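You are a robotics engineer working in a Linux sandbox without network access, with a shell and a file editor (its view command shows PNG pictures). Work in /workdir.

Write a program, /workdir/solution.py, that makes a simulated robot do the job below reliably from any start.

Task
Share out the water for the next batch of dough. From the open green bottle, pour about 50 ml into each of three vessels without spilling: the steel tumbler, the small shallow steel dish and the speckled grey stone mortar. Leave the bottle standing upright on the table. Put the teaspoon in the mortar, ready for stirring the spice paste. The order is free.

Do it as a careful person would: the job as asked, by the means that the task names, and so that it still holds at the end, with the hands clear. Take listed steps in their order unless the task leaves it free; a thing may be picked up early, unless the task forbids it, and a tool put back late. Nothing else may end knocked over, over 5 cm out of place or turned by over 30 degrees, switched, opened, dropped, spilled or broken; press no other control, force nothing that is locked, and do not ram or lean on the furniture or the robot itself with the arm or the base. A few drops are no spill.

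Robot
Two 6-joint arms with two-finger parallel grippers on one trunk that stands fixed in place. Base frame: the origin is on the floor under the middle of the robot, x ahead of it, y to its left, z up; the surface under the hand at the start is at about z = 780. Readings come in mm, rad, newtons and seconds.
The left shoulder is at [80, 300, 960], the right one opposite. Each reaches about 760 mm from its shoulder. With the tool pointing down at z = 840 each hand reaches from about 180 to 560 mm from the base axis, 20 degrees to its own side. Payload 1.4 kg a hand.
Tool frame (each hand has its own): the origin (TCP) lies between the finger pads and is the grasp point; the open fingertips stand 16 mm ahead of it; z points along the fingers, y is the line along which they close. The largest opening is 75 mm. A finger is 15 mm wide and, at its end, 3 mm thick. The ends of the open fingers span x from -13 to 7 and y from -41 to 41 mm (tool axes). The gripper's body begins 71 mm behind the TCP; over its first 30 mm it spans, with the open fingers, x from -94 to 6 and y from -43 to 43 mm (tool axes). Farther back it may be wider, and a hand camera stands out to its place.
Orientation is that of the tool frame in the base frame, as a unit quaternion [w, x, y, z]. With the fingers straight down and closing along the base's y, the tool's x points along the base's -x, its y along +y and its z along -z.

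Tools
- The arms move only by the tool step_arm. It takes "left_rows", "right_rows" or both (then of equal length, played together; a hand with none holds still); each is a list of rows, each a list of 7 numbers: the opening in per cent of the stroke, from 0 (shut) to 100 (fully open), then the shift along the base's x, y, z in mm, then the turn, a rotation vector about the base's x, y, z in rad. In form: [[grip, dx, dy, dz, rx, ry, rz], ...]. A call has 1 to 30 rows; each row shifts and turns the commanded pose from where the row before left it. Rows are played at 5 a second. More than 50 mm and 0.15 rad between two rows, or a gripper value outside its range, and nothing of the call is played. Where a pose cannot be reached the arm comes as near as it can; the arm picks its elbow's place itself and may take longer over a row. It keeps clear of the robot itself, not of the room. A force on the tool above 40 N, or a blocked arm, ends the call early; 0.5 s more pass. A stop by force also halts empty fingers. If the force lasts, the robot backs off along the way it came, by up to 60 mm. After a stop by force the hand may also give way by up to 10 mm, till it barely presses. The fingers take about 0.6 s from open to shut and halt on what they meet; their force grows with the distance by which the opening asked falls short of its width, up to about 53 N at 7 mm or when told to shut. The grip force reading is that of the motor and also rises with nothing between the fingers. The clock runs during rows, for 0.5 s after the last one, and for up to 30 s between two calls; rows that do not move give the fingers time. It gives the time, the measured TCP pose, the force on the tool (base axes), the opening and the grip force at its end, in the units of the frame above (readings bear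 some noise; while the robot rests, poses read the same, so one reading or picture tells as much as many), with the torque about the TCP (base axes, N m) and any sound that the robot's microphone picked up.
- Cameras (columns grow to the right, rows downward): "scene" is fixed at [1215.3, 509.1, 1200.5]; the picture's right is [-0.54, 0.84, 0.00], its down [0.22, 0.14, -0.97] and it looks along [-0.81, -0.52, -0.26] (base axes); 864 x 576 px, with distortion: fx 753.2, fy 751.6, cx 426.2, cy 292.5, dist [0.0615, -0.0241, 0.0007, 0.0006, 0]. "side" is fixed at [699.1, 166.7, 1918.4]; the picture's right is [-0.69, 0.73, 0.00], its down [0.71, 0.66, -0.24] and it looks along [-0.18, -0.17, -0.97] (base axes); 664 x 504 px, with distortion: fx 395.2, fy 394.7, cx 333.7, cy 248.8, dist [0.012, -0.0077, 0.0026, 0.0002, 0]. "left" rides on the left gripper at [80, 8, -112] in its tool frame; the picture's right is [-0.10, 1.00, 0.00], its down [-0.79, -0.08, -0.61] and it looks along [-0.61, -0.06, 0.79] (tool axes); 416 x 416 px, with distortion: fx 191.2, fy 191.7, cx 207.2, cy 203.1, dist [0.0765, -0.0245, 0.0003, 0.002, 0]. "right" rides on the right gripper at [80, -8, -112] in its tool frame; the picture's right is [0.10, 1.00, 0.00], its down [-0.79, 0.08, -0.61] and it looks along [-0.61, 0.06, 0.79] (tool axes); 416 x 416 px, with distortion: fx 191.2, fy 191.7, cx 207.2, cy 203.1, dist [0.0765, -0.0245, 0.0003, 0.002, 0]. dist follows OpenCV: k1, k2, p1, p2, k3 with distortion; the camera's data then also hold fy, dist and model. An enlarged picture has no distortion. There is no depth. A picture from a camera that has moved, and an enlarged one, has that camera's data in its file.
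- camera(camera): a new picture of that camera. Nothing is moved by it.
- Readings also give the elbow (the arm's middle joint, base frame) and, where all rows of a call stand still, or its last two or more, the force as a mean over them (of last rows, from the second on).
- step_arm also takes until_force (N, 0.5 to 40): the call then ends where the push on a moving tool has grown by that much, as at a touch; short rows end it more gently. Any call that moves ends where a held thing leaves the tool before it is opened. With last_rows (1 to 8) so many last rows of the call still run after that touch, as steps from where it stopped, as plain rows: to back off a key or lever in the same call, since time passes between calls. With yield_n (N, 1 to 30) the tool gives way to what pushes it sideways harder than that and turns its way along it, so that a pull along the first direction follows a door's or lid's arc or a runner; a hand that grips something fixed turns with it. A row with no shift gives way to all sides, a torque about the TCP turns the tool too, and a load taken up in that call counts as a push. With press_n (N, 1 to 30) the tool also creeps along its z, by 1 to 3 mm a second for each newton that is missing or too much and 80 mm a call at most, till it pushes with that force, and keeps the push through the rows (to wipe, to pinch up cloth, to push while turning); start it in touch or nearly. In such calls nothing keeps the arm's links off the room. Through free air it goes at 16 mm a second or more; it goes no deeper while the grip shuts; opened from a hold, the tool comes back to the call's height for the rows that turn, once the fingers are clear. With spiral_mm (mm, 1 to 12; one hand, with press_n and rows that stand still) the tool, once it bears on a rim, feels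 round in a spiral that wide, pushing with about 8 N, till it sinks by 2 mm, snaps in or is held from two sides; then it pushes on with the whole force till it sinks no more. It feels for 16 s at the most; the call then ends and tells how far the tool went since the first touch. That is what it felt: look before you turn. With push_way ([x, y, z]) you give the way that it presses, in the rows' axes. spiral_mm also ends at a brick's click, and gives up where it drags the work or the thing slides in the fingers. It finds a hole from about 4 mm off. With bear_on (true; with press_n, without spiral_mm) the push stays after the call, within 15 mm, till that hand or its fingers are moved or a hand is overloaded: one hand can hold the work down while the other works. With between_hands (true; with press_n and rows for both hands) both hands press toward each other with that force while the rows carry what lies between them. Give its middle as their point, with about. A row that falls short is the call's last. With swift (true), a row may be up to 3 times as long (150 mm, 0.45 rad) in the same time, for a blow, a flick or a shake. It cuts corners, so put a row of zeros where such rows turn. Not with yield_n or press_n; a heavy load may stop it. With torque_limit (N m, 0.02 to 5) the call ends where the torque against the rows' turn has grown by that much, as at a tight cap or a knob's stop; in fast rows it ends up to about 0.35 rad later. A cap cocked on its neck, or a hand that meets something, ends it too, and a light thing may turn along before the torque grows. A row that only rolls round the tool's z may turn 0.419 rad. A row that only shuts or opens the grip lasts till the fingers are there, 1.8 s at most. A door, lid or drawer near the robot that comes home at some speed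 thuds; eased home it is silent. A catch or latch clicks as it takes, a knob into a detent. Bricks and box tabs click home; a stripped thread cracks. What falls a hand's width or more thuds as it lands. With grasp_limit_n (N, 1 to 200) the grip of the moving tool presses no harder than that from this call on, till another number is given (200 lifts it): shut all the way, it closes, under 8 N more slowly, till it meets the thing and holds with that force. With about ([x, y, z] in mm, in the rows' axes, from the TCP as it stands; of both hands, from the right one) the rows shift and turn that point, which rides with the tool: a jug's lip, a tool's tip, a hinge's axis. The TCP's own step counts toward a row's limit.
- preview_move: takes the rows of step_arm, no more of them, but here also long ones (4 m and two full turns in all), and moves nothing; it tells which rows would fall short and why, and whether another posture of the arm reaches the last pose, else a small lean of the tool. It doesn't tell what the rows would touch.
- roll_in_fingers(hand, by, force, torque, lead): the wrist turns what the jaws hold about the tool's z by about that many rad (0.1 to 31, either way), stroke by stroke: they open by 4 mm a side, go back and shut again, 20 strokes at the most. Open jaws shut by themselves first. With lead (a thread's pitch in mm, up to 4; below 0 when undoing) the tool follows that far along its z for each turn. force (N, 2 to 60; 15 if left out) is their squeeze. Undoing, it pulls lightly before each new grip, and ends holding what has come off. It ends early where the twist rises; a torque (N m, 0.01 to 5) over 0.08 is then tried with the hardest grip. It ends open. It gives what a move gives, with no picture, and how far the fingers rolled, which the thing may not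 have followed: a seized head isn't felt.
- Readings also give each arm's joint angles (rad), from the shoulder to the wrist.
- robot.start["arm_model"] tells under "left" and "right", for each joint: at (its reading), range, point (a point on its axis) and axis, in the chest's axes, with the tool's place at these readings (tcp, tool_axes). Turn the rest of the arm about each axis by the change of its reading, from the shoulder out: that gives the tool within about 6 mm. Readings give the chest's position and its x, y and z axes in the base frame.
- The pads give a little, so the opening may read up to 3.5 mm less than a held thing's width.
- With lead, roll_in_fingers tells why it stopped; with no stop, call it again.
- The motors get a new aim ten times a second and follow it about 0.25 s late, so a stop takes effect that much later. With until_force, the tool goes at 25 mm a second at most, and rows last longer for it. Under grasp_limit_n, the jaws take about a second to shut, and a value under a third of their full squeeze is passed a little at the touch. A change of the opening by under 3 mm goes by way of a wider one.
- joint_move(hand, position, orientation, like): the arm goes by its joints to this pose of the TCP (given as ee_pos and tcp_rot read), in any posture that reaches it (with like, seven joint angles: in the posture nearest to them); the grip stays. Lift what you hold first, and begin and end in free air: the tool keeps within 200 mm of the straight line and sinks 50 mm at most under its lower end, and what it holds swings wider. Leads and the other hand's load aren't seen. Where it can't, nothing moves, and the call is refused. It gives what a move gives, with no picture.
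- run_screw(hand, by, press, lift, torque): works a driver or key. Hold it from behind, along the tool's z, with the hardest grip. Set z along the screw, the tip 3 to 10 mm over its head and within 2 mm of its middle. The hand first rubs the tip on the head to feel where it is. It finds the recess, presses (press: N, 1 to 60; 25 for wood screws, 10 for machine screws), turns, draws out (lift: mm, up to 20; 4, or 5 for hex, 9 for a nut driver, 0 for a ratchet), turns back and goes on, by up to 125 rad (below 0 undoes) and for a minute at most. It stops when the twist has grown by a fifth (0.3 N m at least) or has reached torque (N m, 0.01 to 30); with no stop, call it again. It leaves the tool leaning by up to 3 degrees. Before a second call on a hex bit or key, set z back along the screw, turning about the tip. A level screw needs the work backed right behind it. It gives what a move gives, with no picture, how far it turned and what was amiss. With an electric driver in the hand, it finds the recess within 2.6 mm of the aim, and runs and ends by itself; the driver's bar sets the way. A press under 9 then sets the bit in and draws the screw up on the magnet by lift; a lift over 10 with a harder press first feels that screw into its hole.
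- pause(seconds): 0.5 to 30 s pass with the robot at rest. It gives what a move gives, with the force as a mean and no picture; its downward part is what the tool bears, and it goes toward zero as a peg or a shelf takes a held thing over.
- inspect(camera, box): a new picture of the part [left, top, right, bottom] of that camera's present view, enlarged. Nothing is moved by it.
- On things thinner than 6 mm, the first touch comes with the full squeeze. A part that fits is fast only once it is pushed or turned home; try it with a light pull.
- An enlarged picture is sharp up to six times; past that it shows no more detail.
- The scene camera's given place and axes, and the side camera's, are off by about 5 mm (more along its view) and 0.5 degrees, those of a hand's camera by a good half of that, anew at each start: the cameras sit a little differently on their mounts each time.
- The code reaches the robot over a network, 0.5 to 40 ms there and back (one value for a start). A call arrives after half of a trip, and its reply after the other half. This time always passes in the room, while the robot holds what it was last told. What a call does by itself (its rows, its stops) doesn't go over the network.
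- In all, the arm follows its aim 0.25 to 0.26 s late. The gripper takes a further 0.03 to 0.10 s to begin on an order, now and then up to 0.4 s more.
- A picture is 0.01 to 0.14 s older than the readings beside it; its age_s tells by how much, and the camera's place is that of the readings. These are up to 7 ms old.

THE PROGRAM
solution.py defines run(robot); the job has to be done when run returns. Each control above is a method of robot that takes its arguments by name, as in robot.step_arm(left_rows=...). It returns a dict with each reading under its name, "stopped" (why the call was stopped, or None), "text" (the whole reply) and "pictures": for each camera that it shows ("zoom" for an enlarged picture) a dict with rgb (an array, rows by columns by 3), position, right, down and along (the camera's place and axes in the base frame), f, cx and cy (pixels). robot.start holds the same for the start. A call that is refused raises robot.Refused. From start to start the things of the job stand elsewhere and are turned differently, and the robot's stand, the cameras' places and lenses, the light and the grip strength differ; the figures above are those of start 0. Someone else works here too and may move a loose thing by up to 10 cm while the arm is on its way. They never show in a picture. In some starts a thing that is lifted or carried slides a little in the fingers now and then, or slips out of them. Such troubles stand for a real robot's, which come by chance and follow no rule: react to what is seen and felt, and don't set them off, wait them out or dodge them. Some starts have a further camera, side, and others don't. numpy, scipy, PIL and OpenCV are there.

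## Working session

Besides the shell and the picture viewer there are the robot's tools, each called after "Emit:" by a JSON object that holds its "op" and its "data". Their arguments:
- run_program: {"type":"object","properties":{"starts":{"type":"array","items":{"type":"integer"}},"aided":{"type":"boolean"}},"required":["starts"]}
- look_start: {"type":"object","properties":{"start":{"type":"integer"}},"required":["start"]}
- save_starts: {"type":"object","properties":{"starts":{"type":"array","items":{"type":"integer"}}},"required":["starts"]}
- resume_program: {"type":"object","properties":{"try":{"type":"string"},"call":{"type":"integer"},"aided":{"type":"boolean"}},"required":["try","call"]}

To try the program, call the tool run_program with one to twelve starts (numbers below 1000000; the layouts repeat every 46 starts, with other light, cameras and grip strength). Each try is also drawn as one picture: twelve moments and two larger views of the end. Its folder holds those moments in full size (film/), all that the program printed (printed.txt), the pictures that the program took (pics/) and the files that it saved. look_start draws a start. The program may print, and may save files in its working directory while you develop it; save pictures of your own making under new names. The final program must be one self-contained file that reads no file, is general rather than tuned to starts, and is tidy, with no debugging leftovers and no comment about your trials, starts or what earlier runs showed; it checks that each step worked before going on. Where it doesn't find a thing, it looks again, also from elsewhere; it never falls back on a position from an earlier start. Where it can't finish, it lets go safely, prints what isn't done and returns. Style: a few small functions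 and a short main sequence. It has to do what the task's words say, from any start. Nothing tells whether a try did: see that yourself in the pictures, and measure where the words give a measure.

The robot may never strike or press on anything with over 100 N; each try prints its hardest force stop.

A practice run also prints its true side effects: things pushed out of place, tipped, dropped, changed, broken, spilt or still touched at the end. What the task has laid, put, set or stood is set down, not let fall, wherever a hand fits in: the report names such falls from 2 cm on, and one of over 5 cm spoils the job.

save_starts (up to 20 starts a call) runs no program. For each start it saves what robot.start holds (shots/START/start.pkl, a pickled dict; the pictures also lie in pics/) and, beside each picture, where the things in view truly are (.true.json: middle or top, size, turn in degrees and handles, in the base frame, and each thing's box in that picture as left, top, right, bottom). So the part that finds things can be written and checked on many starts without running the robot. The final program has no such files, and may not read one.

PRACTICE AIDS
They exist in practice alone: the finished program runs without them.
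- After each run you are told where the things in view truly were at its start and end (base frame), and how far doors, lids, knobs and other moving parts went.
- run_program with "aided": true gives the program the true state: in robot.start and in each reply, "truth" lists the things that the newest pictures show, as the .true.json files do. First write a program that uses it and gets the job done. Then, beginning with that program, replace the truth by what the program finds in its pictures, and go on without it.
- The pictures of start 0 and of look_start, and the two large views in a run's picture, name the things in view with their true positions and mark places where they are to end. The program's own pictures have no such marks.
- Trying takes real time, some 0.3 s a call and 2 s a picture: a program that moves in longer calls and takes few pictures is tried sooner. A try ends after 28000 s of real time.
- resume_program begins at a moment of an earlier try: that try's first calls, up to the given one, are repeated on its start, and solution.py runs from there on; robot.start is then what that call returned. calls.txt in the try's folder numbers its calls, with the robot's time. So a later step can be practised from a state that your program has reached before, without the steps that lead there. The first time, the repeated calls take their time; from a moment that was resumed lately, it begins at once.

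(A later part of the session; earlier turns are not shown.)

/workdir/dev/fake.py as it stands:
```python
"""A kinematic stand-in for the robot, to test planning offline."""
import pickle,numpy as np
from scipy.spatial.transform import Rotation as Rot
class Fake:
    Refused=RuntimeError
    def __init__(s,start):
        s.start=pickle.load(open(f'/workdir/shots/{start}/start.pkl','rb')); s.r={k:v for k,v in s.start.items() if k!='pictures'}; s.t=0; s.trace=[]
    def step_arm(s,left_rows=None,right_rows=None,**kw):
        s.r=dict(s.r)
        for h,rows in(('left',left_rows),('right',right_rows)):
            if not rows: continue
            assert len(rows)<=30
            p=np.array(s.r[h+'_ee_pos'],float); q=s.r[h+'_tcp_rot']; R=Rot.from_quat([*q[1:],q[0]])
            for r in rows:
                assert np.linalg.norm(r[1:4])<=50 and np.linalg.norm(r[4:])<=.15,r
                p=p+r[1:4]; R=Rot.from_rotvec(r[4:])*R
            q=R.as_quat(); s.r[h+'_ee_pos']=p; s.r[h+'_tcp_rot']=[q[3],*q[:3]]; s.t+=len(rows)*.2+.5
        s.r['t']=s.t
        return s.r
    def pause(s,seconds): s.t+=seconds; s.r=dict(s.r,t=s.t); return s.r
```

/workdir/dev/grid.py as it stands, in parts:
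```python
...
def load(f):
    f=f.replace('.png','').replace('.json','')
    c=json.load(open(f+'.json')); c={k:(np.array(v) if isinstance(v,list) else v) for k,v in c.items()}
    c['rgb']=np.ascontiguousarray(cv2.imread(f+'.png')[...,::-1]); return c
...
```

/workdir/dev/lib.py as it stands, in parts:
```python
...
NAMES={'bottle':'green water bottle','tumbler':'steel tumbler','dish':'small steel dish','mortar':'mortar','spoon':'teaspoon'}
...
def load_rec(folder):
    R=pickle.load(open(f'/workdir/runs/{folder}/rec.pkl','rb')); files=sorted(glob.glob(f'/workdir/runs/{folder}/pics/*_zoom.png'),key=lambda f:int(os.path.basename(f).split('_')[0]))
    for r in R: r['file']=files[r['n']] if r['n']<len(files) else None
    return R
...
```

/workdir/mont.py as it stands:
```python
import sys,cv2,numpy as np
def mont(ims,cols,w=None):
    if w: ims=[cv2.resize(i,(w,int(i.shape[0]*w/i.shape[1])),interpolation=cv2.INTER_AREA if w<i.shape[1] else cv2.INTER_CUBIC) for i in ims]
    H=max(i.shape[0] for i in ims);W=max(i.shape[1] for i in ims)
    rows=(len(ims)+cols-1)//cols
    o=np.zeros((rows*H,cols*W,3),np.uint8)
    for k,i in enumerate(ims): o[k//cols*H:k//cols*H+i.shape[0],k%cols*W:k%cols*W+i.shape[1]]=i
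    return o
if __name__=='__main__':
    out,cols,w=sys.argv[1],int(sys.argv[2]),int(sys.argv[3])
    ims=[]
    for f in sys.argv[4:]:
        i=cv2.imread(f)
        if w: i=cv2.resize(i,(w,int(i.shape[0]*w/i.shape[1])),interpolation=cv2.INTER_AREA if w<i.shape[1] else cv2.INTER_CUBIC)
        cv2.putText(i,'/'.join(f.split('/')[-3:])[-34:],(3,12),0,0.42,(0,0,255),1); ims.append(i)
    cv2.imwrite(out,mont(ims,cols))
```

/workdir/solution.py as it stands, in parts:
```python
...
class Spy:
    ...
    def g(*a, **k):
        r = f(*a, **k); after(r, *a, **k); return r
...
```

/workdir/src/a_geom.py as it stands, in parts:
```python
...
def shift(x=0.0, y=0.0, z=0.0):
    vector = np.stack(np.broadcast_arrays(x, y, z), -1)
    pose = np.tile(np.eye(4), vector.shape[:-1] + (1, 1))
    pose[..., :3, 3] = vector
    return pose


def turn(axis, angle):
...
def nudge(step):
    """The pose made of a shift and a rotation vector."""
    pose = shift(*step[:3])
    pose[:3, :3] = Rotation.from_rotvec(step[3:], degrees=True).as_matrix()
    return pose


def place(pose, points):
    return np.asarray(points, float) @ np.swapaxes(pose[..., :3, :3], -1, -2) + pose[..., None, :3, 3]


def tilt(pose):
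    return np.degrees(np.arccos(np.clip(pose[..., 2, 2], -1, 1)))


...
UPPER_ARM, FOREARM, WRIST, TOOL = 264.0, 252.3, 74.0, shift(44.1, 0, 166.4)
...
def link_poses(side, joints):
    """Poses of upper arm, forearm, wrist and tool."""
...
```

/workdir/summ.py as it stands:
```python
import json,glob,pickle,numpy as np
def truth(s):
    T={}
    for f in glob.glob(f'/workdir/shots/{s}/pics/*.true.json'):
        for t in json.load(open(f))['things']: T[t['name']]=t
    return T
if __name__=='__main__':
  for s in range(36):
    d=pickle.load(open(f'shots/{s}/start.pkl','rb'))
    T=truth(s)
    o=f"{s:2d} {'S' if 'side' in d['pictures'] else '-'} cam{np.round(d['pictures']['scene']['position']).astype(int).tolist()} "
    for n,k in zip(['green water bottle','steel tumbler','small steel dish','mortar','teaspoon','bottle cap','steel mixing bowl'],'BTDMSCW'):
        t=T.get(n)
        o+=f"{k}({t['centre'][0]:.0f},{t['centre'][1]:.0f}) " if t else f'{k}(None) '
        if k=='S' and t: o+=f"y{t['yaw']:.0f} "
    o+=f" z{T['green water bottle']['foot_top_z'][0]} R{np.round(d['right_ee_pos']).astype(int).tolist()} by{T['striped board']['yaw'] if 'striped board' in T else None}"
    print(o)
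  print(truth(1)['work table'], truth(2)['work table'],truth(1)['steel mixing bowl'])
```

```bash
cd /workdir/dev && cat > t_cal0.py <<'E'
from lib import *
for folder in sys.argv[1:]:
    C=pickle.load(open(f'/workdir/runs/{folder}/calib.pkl','rb')); print(folder,len(C),C[0]['name'],C[0]['offset'],'opening',[c['opening'] for c in C[::8]],C[3]['grip'])
    side=1 if C[0]['name']=='left' else -1
    for c in C[:int(os.environ.get('N',60))]:
        T=link_poses(side,c['raw']+c['offset'])[3]; t=c['truth']; P=T@c['bottle']
        print(c['raw'].round().astype(int),place(inv(T),[t['centre']])[0].round().astype(int),(t['centre']-place(P,[(0,0,127)])[0]).round().astype(int),t['tilt'],round(tilt(P),1),NAMES['bottle'] in c['fresh'])
E
python3 t_cal0.py 011_start0 | head -58; grep -v settle ../runs/011_start46/log.txt | cut -c1-160; python3 - <<'E'
from lib import *
R=load_rec('011_start46'); last=None
for r in R:
    t=r['truth'].get('steel tumbler')
    if t and t['centre']!=last: print(r['t'],t); last=t['centre']
E
```

```text
011_start0 56 right [ 0.82 -0.75  0.36 -5.07  0.01  1.64] opening [72.4, 72.4, 72.4, 72.4, 72.4, 72.4, 72.4] 52.2
[ 48  -5 139 -15  76  22] [-12 -13 -10] [-12  -8  -1] 0 0.1 True
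[ 25  -8 116   3  66  12] [-13 -14  -8] [-13  -7   0] 0 0.3 True
[ 13  -1 108  -3  51   6] [-12 -15  -9] [-14  -9  -1] 0 0.1 True
[ 35  -8 119  -8  44   4] [-10  -8 -16] [-14  -6  -2] 0 0.1 True
[ 27   7 106 -11  14   0] [ -7  -2 -19] [-15  -6  -4] 1 0.2 True
[ 15   7 106 -11 -14  -3] [ -8   2 -21] [-16  -7  -3] 1 0.4 True
[-13   3 111  -8   0  38] [-19 -14 -17] [-17 -11  -2] 41 39.4 True
[-38   8 100  -6  -5  -2] [-10 -19 -14] [-19 -10  -2] 3 0.5 True
[-43   0 123 -21 -29  -5] [-11 -10 -19] [-18  -7   0] 2 0.1 True
[ -2 -11 115  34  -7   8] [ -3  -8 -16] [-17  -8   0] 40 39.3 True
[ -5 -25 106  63  19  22] [ -6 -14 -11] [-17  -6   0] 40 39.5 True
[  2 -17 109  69  38  46] [ -9 -19  -4] [-17  -8  -1] 40 39.7 True
[-22  -1  90  64   0  62] [-21 -18 -10] [-19  -9  -1] 73 71.6 True
[-24 -41 128  32  15  78] [-29 -10 -12] [-19  -8  -2] 73 72.1 True
[ 20  -7 110  62  36 -12] [ 5  1 -6] [-17  -7  -3] 71 71.6 True
[ 38 -16 121  39  33 -42] [ -2  11 -13] [-16  -6  -5] 72 72.2 True
[ 26   2 123   7  15 -63] [ -6  13 -15] [-17  -5  -5] 71 72.2 True
[ 57  20 113 -26   6 -73] [-18  16 -15] [-16  -5 -11] 72 72.2 True
[ 26  28 100 -46  14 -41] [-10  -1 -18] [-13  -6  -5] 40 40.1 True
[ 36  34  83 -16  16   0] [ -5  -3 -18] [-13  -8  -7] 1 0.3 True
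[51 36 67  6 62  9] [ -5  -9 -11] [-10  -7  -7] 1 0.3 True
[ 61  54  59  18  71 -40] [ 0  8 -7] [ -8  -9 -11] 72 71.6 True
[ 47  55  51   5  47 -63] [ -2  11 -13] [-12  -8 -12] 73 72.2 True
[ 23  29  70  20  15 -68] [ -5  12 -15] [-15  -7  -8] 71 72.2 True
[ 29  41  60  39   4 -68] [ -4  19 -12] [-18 -11  -9] 71 72.1 True
[ 27  27  43  92  -1 -63] [-9 21 -5] [-20  -4  -6] 71 72.2 True
[-11   8  70  72  -6 -77] [ -1  14 -12] [-20  -6  -3] 70 71.9 True
[-16  13  81  46 -17 -89] [ -6  16 -16] [-21  -5  -4] 70 72.2 True
[ -9  21  90   4 -15 -79] [ -6  10 -20] [-18  -7  -6] 70 71.9 True
[ -38    9  102   28  -47 -110] [-12  12 -22] [-21  -5  -1] 69 72.1 True
[-30 -35 128  38 -11 -81] [ -2   8 -15] [-18  -3  -2] 69 71.8 True
[-13 -39 137  15 -36 -85] [-15   8 -21] [-19  -4  -3] 69 71.7 True
[-17  -6 111  16  53 -53] [ 3 -2  2] [-14  -9  -4] 70 71.6 True
[ 11  37  61  38  54 -40] [ 5  0 -3] [-15 -10  -6] 71 71.8 True
[ 25  41  48  76  34 -12] [ 9  3 -2] [-17 -11  -8] 71 71.4 True
[30 17 60 93 43 55] [ -4 -16  -5] [-16  -9  -4] 41 40.2 True
[58 -7 87 85 49 89] [ -8 -16 -12] [-16  -8  -4] 40 40.0 True
[ 51   1 103  49  67 -19] [  0   6 -12] [-15  -5  -6] 72 72.1 True
[-24  42  57   3  21   1] [ -7 -23  -7] [-20 -13  -6] 2 0.2 True
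[-15  20  70  52 -60  29] [ -5  -4 -22] [-17 -12   1] 74 71.5 True
[ 19  14  75  61 -62  21] [ 2  1 -9] [-14  -7  -1] 74 72.1 True
[ 15  27  72  87 -49 -23] [ 1  5 -4] [-14  -5   0] 72 71.5 True
[  5  26  58  59 -53 -78] [-16  18 -15] [-20  -7  -2] 37 39.5 True
[  34   29   77   57  -62 -104] [-21  20  -3] [-18 -10  -5] 38 40.3 True
[  50   22   76   57  -25 -104] [-27  20  -1] [-20 -10 -10] 70 71.8 True
[-49  23  65  95 -16 -48] [ 4 -6 -7] [-17  -6  -1] 70 71.5 True
[ 34  37  84 -14 -57 -10] [ -5  16 -13] [-16 -11  -7] 3 0.6 True
[ 24  25 106 -47  57 -82] [-2 -2 -9] [-11  -7  -2] 72 71.6 True
[ 24  25 106 -47  57 -82] [-2 -2 -9] [-11  -7  -2] 72 71.6 True
[ 15  27  73  87 -48 -23] [ 1  3 -5] [-13  -7   0] 73 71.5 True
[30 17 60 93 43 56] [ -3 -17  -5] [-17  -9  -4] 41 40.3 True
[ -38    9  103   27  -48 -109] [-12  12 -22] [-22  -6  -1] 69 72.2 True
[ 23  30  69  20  15 -68] [ -6  13 -15] [-16  -6  -8] 71 71.9 True
[ 57  21 112 -25   6 -73] [-16  16 -15] [-15  -6 -11] 72 72.3 True
[  2 -17 110  68  39  46] [ -8 -18  -5] [-18  -7  -1] 40 39.7 True
[ 15   7 106 -10 -14  -3] [ -7   0 -21] [-16  -9  -4] 2 0.5 True
39 survey spoon [ 308. -419.  787.] tilt 0.0 yaw 90 votes 1.23 true [298.0, -422.0, 787.0] yaw 89.0 tilt 0 z [780.0, 794.0]
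39 survey dish [440.4  48.1 795. ] tilt 0.0 votes 3.69 true [434.0, 46.0, 795.0] yaw -66.0 tilt 0 z [780.0, 811.0]
39 survey tumbler [ 519.5 -131.2  827. ] tilt 0.0 votes 1.88 true [511.0, -135.0, 828.0] yaw -168.0 tilt 0 z [780.0, 875.0]
39 survey mortar [ 468.6 -427.9  823.8] tilt 0.0 votes 1.03 true [457.0, -432.0, 825.0] yaw -164.0 tilt 0 z [780.0, 870.0]
39 survey bottle [ 329.7 -185.9  906.8] tilt 0.0 votes 2.93 true [320.0, -188.0, 907.0] yaw 103.0 tilt 0 z [780.0, 1034.0]
39 right offset [ 0.2 -0.7 -0.6 -3.  -1.   2.6] mount [  80.1   -7.7 -114.3]
39 left offset [ 0.1  0.8  0.6 -0.  -0.7  1.5] mount [  80.5    9.6 -108.8]
50 examine 3.3 bottle [ 330.9 -188.9  906.8] tilt 0.0 votes 1.14 true [320.0, -188.0, 907.0] yaw 103.0 tilt 0 z [780.0, 1034.0] off [ 0.2 -0.7 -0.2 -3.  -1.   2
52 examine 3.5 bottle [ 332.5 -185.8  906.8] tilt 0.0 votes 1.58 true [320.0, -188.0, 907.0] yaw 103.0 tilt 0 z [780.0, 1034.0] off [ 0.2 -0.6 -0.1 -3.  -1.   2
55 examine 0.5 bottle [ 332.4 -185.3  906.8] tilt 0.0 votes 1.46 true [320.0, -188.0, 907.0] yaw 103.0 tilt 0 z [780.0, 1034.0] off [ 0.2 -0.6 -0.2 -3.  -1.   2
61   jaws r 0 32.8 [ 334.4 -186.  1027.1] err(tool) [-3.2 -1.4  2.2] [ 0.2 -1.  -0. ] bias [-0.3  0.2  0.4 -0.6 -0.2 -0.3] call 38
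74   jaws r 100 74.9 [ 566.3 -280.3 1029.5] err(tool) [-0.  -0.3  0. ] [ 0. -0. -0.] bias [0. 0. 0. 0. 0. 0.] call 48
76 examine 12.1 bottle [ 560.6 -277.7  906.8] tilt 0.0 votes 1.16 true [554.0, -283.0, 907.0] yaw 82.0 tilt 0 z [780.0, 1034.0] off [ 0.2 -0.6 -0.1 -2.9 -1.   2
83 examine 9.4 bottle [ 569.9 -276.6  906.8] tilt 0.0 votes 1.64 true [554.0, -283.0, 907.0] yaw 82.0 tilt 0 z [780.0, 1034.0] off [ 0.2 -1.   0.1 -3.3 -1.   2.
85 examine 0.4 bottle [ 569.6 -276.4  906.8] tilt 0.0 votes 1.74 true [554.0, -283.0, 907.0] yaw 82.0 tilt 0 z [780.0, 1034.0] off [ 0.1 -0.9  0.2 -3.5 -1.1  2.
87 examine 1.1 bottle [ 568.5 -276.6  906.8] tilt 0.0 votes 1.04 true [554.0, -283.0, 907.0] yaw 82.0 tilt 0 z [780.0, 1034.0] off [ 0.1 -0.9  0.3 -3.8 -1.1  2.
92   jaws r 0 71.9 [ 571.  -276.6  891.3] err(tool) [ 0.7  0.  -0.4] [ 0.  -0.1 -0.2] bias [ 0.2  0.5 -0.2  0.2  0.2 -0.2] call 66
97   jaws r 0 71.6 [ 571.2 -276.5 1030.8] err(tool) [ 1.2  0.1 -0.1] [-0.1  0.2 -0.2] bias [ 0.2 -1.4 -1.4 -2.9  0.4  0.1] call 70
9.7 {'name': 'steel tumbler', 'centre': [511.0, -135.0, 828.0], 'size': [73.0, 71.0, 95.0], 'yaw': -168.0, 'tilt': 0, 'foot_top_z': [780.0, 875.0]}
378.2 {'name': 'steel tumbler', 'centre': [505.0, -113.0, 828.0], 'size': [73.0, 71.0, 95.0], 'yaw': -138.0, 'tilt': 0, 'foot_top_z': [780.0, 875.0]}
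```

```bash
cd /workdir/dev && cat > t_cal1.py <<'E'
from lib import *
from scipy.optimize import least_squares
def frames(side,q):
    s,sh,e,p,y,r=q.T
    a=shift(60,300*side,960)@turn('z',s); u=a@shift(20)@turn('y',sh); f=u@shift(z=UPPER_ARM)@turn('y',e); w=f@shift(z=FOREARM)@turn('y',p); x=w@shift(z=WRIST)@turn('x',y); t=x@turn('z',r)
    return [a,u,f,w,x,t],[2,1,1,1,0,2]
def torques(side,q,load):
    F,ax=frames(side,q); tool=F[5]@TOOL
    M=[(1,F[1],(0,0,130),1.2),(2,F[2],(0,0,130),.9),(3,F[3],(0,0,50),.4),(4,F[4],(0,0,10),.4),(5,tool,(-35,0,-95),.65),(5,tool,(-10,0,0),load)]
    out=np.zeros(q.shape)
    for j in range(6):
        for k,P,c,m in M:
            if k>=j: out[:,j]+=(np.cross(place(P,[c])[:,0]-F[j][:,:3,3],[0,0,-9.81e-3*m])*F[j][:,:3,ax[j]]).sum(1)
    return out
def fit(folder,use,slides=None,show=True,sel=None):
    C=pickle.load(open(f'/workdir/runs/{folder}/calib.pkl','rb')); C=[c for c in C if NAMES['bottle'] in c['fresh']][sel or slice(None)]; side=1 if C[0]['name']=='left' else -1
    Q=np.array([c['raw'] for c in C]); cen=np.array([c['truth']['centre'] for c in C]); tl=np.array([c['truth']['tilt'] for c in C]); tq=torques(side,Q,.22)
    dq=np.sign(np.array([c['command'] for c in C])-Q); mv=np.sign(np.diff(Q,axis=0,prepend=Q[:1]))
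    sizes=dict(hand=6,off=6,base=3,baserot=3,flex=6,lash=6,gain=6,mv=6,sin=12); pri=dict(hand=20,off=3,base=20,baserot=1,flex=1,lash=1,gain=.02,mv=1,sin=1)
    def un(x):
        d={k:np.zeros(n) for k,n in sizes.items()}; i=0
        for k in use: d[k]=x[i:i+sizes[k]]*pri[k]; i+=sizes[k]
        return d
    def res(x):
        d=un(x); q=Q+d['off']+d['flex']*tq+d['lash']*np.tanh(tq/.03)+d['gain']*Q+d['mv']*mv+d['sin'][:6]*np.sin(np.radians(Q))+d['sin'][6:]*np.cos(np.radians(Q))
        S=shift(60,300*side,960); P=S@nudge(np.r_[d['base'],d['baserot']])@inv(S)@link_poses(side,q)[3]@C[0]['bottle']@shift(z=127)@nudge(d['hand']*[1,1,1,.1,.1,0])
        return np.r_[((P[:,:3,3]-cen)/.6).ravel(),np.where(tl>10,(tilt(P)-tl)/.35,0),x]
    x=least_squares(res,np.zeros(sum(sizes[k] for k in use))).x; r=res(x); n=len(C)
    print(folder,use,'rms mm',(r[:3*n].reshape(-1,3).std(0)*.6),'tilt %.2f'%(r[3*n:4*n][tl>10].std()*.35))
    if show:
        for k in use: print('   ',k,un(x)[k]*(100 if k=='gain' else 1))
    return r[:3*n].reshape(-1,3)*.6
if __name__=='__main__':
  for f in sys.argv[1:]:
    for use in (['hand','off'],['hand','off','base'],['hand','off','base','baserot'],['hand','off','base','flex'],['hand','off','base','baserot','flex'],['hand','off','base','baserot','flex','lash'],['hand','off','base','baserot','flex','gain'],['hand','off','base','baserot','flex','mv'],['hand','off','flex','sin'],['hand','off','base','baserot','flex','sin']): fit(f,use)
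E
python3 t_cal1.py 011_start0
```

```text
011_start0 ['hand', 'off'] rms mm [2.9  6.15 5.39] tilt 0.88
    hand [ -5.03   0.78   3.84   8.81 -13.46   0.  ]
    off [ 0.17 -2.17  2.68 -3.76  0.2   1.99]
011_start0 ['hand', 'off', 'base'] rms mm [0.87 1.12 1.82] tilt 0.53
    hand [ 0.89  0.85  2.7   7.25 -9.68  0.  ]
    off [-0.1   0.25 -0.   -4.3  -1.35  1.64]
    base [-18.86  -5.43   2.08]
011_start0 ['hand', 'off', 'base', 'baserot'] rms mm [0.71 0.84 0.65] tilt 0.37
    hand [ 1.04  0.54  2.83  8.76 -7.99 -0.  ]
    off [-0.1   0.83  0.22 -4.31 -1.47  1.97]
    base [-17.83  -5.93   0.82]
    baserot [-0.36 -1.06 -0.01]
011_start0 ['hand', 'off', 'base', 'flex'] rms mm [0.8  1.09 1.62] tilt 0.50
    hand [ 1.45  0.78  2.55  7.67 -8.41  0.  ]
    off [-0.04 -0.72  1.03 -4.45 -1.29  1.73]
    base [-18.09  -5.57   0.44]
    flex [ 0.    0.06 -0.15  0.37  0.45 -0.91]
011_start0 ['hand', 'off', 'base', 'baserot', 'flex'] rms mm [0.67 0.82 0.45] tilt 0.28
    hand [ 1.51  0.57  2.67  8.8  -6.44  0.  ]
    off [-0.05  0.22 -0.   -4.33 -1.41  1.98]
    base [-17.35  -6.14  -0.43]
    baserot [-0.33 -1.14 -0.01]
    flex [0.   0.04 0.05 0.12 0.39 0.59]
011_start0 ['hand', 'off', 'base', 'baserot', 'flex', 'lash'] rms mm [0.64 0.79 0.44] tilt 0.29
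    hand [ 1.52  0.63  2.62  8.88 -6.33  0.  ]
    off [-0.05  0.24  0.02 -4.45 -1.37  2.  ]
    base [-17.28  -6.     0.07]
    baserot [-0.33 -1.14 -0.01]
    flex [0.   0.04 0.05 0.   0.34 0.13]
    lash [0.   0.03 0.   0.24 0.03 0.08]
011_start0 ['hand', 'off', 'base', 'baserot', 'flex', 'gain'] rms mm [0.55 0.82 0.44] tilt 0.28
    hand [ 1.45  0.53  2.7   8.77 -6.37 -0.  ]
    off [-0.05  0.27  0.79 -4.61 -1.42  1.97]
    base [-17.33  -6.02  -0.22]
    baserot [-0.33 -1.15 -0.01]
    flex [ 0.    0.04 -0.02  0.37  0.28  0.45]
    gain [-0.04 -0.28 -0.37  0.12 -0.1  -0.06]
011_start0 ['hand', 'off', 'base', 'baserot', 'flex', 'mv'] rms mm [0.65 0.73 0.43] tilt 0.26
    hand [ 1.81  0.55  2.62  8.83 -6.68  0.  ]
    off [-0.05  0.29 -0.11 -4.35 -1.43  1.99]
    base [-17.92  -6.21  -0.03]
    baserot [-0.33 -1.11 -0.01]
    flex [0.   0.04 0.06 0.14 0.48 0.54]
    mv [-0.06 -0.01 -0.01 -0.05 -0.06  0.06]
011_start0 ['hand', 'off', 'flex', 'sin'] rms mm [2.39 2.16 1.86] tilt 0.80
    hand [-0.53  0.19  1.86  6.33 -8.12 -0.  ]
    off [-0.66 -3.69  8.31 -5.66 -1.03  1.43]
    flex [-0.   -0.   -0.78  1.    1.55  2.96]
    sin [ 2.3   1.38 -0.13  0.45  1.16 -0.16  0.17 -0.07  1.35  1.58  0.28  0.94]
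011_start0 ['hand', 'off', 'base', 'baserot', 'flex', 'sin'] rms mm [0.54 0.77 0.43] tilt 0.28
    hand [ 1.32  0.48  2.72  8.53 -6.35  0.  ]
    off [-0.2   0.04  0.94 -4.62 -1.27  1.92]
    base [-17.01  -6.04  -0.59]
    baserot [-0.33 -1.15 -0.02]
    flex [-0.    0.06 -0.05  0.33  0.3   0.55]
    sin [ 0.05 -0.27 -0.34  0.11 -0.04 -0.07  0.18  0.11  0.26  0.18 -0.21  0.14]
```

```bash
cd /workdir/dev && cat > t_cal2.py <<'E'
from t_cal1 import *
def fit2(folder):
    C=pickle.load(open(f'/workdir/runs/{folder}/calib.pkl','rb')); C=[c for c in C if NAMES['bottle'] in c['fresh']]; side=1 if C[0]['name']=='left' else -1
    Q=np.array([c['raw'] for c in C]); cen=np.array([c['truth']['centre'] for c in C]); tl=np.array([c['truth']['tilt'] for c in C]); tq=torques(side,Q,.22); n=len(C)
    def model(x):
        off,base,flex,hand,st=x[:6]*3,x[6:12]*[20,20,20,1,1,.01],x[12:18],x[18:24]*[20,20,20,2,2,0],np.cumsum(x[24:].reshape(n,3),0)
        S=shift(60,0,960); T=S@nudge(base)@inv(S)@link_poses(side,Q+off+flex*tq)[3]
        return T@shift(st[:,0],0,st[:,1])@turn('y',st[:,2])@C[0]['bottle']@shift(z=127)@nudge(hand),off,base,flex,st
    w=np.full(3*n,.3)
    def res(x):
        P=model(x)[0]; return np.r_[((P[:,:3,3]-cen)/.6).ravel(),np.where(tl>10,(tilt(P)-tl)/.35,0),x[:24],x[24:]*w]
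    x=np.zeros(24+3*n)
    for it in range(7):
        x=least_squares(res,x,max_nfev=6).x; w=np.repeat(1/np.sqrt(.002+.5*(x[24:].reshape(n,3)**2).sum(1)),3)*1.5
    P,off,base,flex,st=model(x); r=res(x)
    print(folder,C[0]['name'],n,'rms',r[:3*n].reshape(-1,3).std(0)*.6,'tilt',r[3*n:4*n][tl>10].std()*.35,'\n off',off,'survey',C[0]['offset'],'\n base',base,'flex',flex, 'opening',[c['opening'] for c in C[::8]])
    d=np.diff(st,axis=0); print(' slides',[(int(i+1),d[i].round(1).tolist()) for i in np.nonzero(norm(d,axis=1)>1)[0]])
    pickle.dump(dict(P=P@shift(z=-127),n=[c['n'] for c in C],off=off,base=base,st=st),open(f'/workdir/runs/{folder}/truefit.pkl','wb'))
for f in sys.argv[1:]: fit2(f)
E
python3 t_cal2.py 011_start0 011_start3 011_start46 011_start47; python3 - <<'E'
import pickle
for s in range(0,36,4):
    d=pickle.load(open(f'/workdir/shots/{s}/start.pkl','rb')); print(s,[(k,v) for k,v in d.items() if 'chest' in k])
E
```

```text
011_start0 right 56 rms [0.64 0.81 0.46] tilt 0.28138720741131157 
 off [-0.05  0.22  0.04 -4.36 -1.42  1.94] survey [ 0.82 -0.75  0.36 -5.07  0.01  1.64] 
 base [-17.34  -6.1   -2.09  -0.33  -1.14  -0.  ] flex [-0.    0.04  0.04  0.13  0.37  0.59] opening [72.4, 72.4, 72.4, 72.4, 72.4, 72.4, 72.4]
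 slides []
011_start3 right 56 rms [0.48 0.81 0.39] tilt 0.27253082800205225 
 off [-0.19  0.09  0.17 -0.6  -0.87  0.44] survey [ 0.13  0.66  0.14 -2.06 -0.62  0.56] 
 base [-2.5  -2.17 -1.09  0.01 -0.78 -0.  ] flex [-0.    0.04  0.    0.3   0.85  0.54] opening [70.1, 70.1, 68.4, 68.3, 68.3, 68.3, 68.3]
 slides [(10, [2.7, -6.3, -2.2]), (15, [2.6, -2.9, 0.2]), (16, [5.9, -5.7, 7.5])]
011_start46 right 56 rms [0.6  0.79 0.49] tilt 0.24147572004367202 
 off [ 0.07  0.03 -0.24 -4.42 -1.22  3.21] survey [ 0.12 -0.9   0.28 -3.84 -1.09  2.71] 
 base [-17.07  -6.27  -1.81  -0.4   -1.13  -0.  ] flex [-0.    0.05  0.11  0.29  0.82  0.7 ] opening [71.6, 70.7, 70.7, 70.7, 70.7, 70.7, 70.7]
 slides [(9, [2.5, -0.2, 0.1]), (12, [1.0, 0.2, -1.7]), (15, [0.3, 1.2, -4.8]), (21, [13.6, 2.8, 0.8]), (22, [5.2, 0.0, -0.1]), (25, [0.0, 2.0, -4.8]), (33, [0.6, 1.8, -1.8]), (38, [0.2, 1.8, -3.2]), (41, [1.4, 2.8, -2.5]), (43, [9.6, 0.4, 4.1]), (46, [1.8, 1.7, -2.3]), (47, [3.3, -0.6, 1.3]), (49, [4.1, 2.3, 0.4]), (51, [3.2, 4.0, -3.0]), (52, [-1.9, 6.1, -4.4]), (54, [-0.0, 6.3, -5.6]), (55, [2.8, -1.9, 2.3])]
011_start47 left 56 rms [0.49 0.88 0.39] tilt 0.2908389134578875 
 off [-0.19 -0.29 -0.29  0.22 -0.38 -0.43] survey [ 0.06  0.75 -0.17 -0.62 -0.47 -0.25] 
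 base [-0.28  0.26 -2.19 -0.   -0.41 -0.  ] flex [0.   0.05 0.03 0.24 0.7  0.82] opening [72.7, 72.7, 72.7, 72.7, 72.7, 72.7, 72.7]
 slides []
0 [('chest position', [-0.1, -0.1, 960.0]), ('chest axes', [[1.0, 0.0, 0.0], [0.0, 1.0, 0.0], [0.0, 0.0, 1.0]])]
4 [('chest position', [0.2, -0.1, 960.1]), ('chest axes', [[1.0, 0.0, 0.0], [0.0, 1.0, 0.0], [0.0, 0.0, 1.0]])]
8 [('chest position', [-0.1, 0.1, 960.1]), ('chest axes', [[1.0, 0.0, 0.0], [0.0, 1.0, 0.0], [0.0, 0.0, 1.0]])]
12 [('chest position', [-0.2, 0.1, 960.0]), ('chest axes', [[1.0, 0.0, 0.0], [0.0, 1.0, 0.0], [0.0, 0.0, 1.0]])]
16 [('chest position', [-0.1, -0.1, 959.9]), ('chest axes', [[1.0, 0.0, 0.0], [0.0, 1.0, 0.0], [0.0, 0.0, 1.0]])]
20 [('chest position', [0.1, 0.1, 959.9]), ('chest axes', [[1.0, 0.0, 0.0], [0.0, 1.0, 0.0], [0.0, 0.0, 1.0]])]
24 [('chest position', [0.1, -0.1, 960.1]), ('chest axes', [[1.0, 0.0, 0.0], [0.0, 1.0, 0.0], [0.0, 0.0, 1.0]])]
28 [('chest position', [0.0, 0.0, 959.9]), ('chest axes', [[1.0, 0.0, 0.0], [0.0, 1.0, 0.0], [0.0, 0.0, 1.0]])]
32 [('chest position', [-0.0, 0.0, 960.1]), ('chest axes', [[1.0, 0.0, 0.0], [0.0, 1.0, 0.0], [0.0, 0.0, 1.0]])]
```

```bash
cd /workdir/dev && python3 - <<'E'
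from lib import *
fs=[]
for f,idx in (('011_start46',[0,10,20,26,34,44,50,55]),('011_start47',[3,17,30,44])):
    C=pickle.load(open(f'/workdir/runs/{f}/calib.pkl','rb')); R={r['n']:r for r in load_rec(f)}
    for i in idx:
        n=C[i]['n']; fs.append(R[n-1 if R[n]['name']=='scene' else n]['file'])
os.system('python3 /workdir/mont.py /workdir/v/g.png 4 400 '+' '.join(fs))
E
```

```text
(no output)
```

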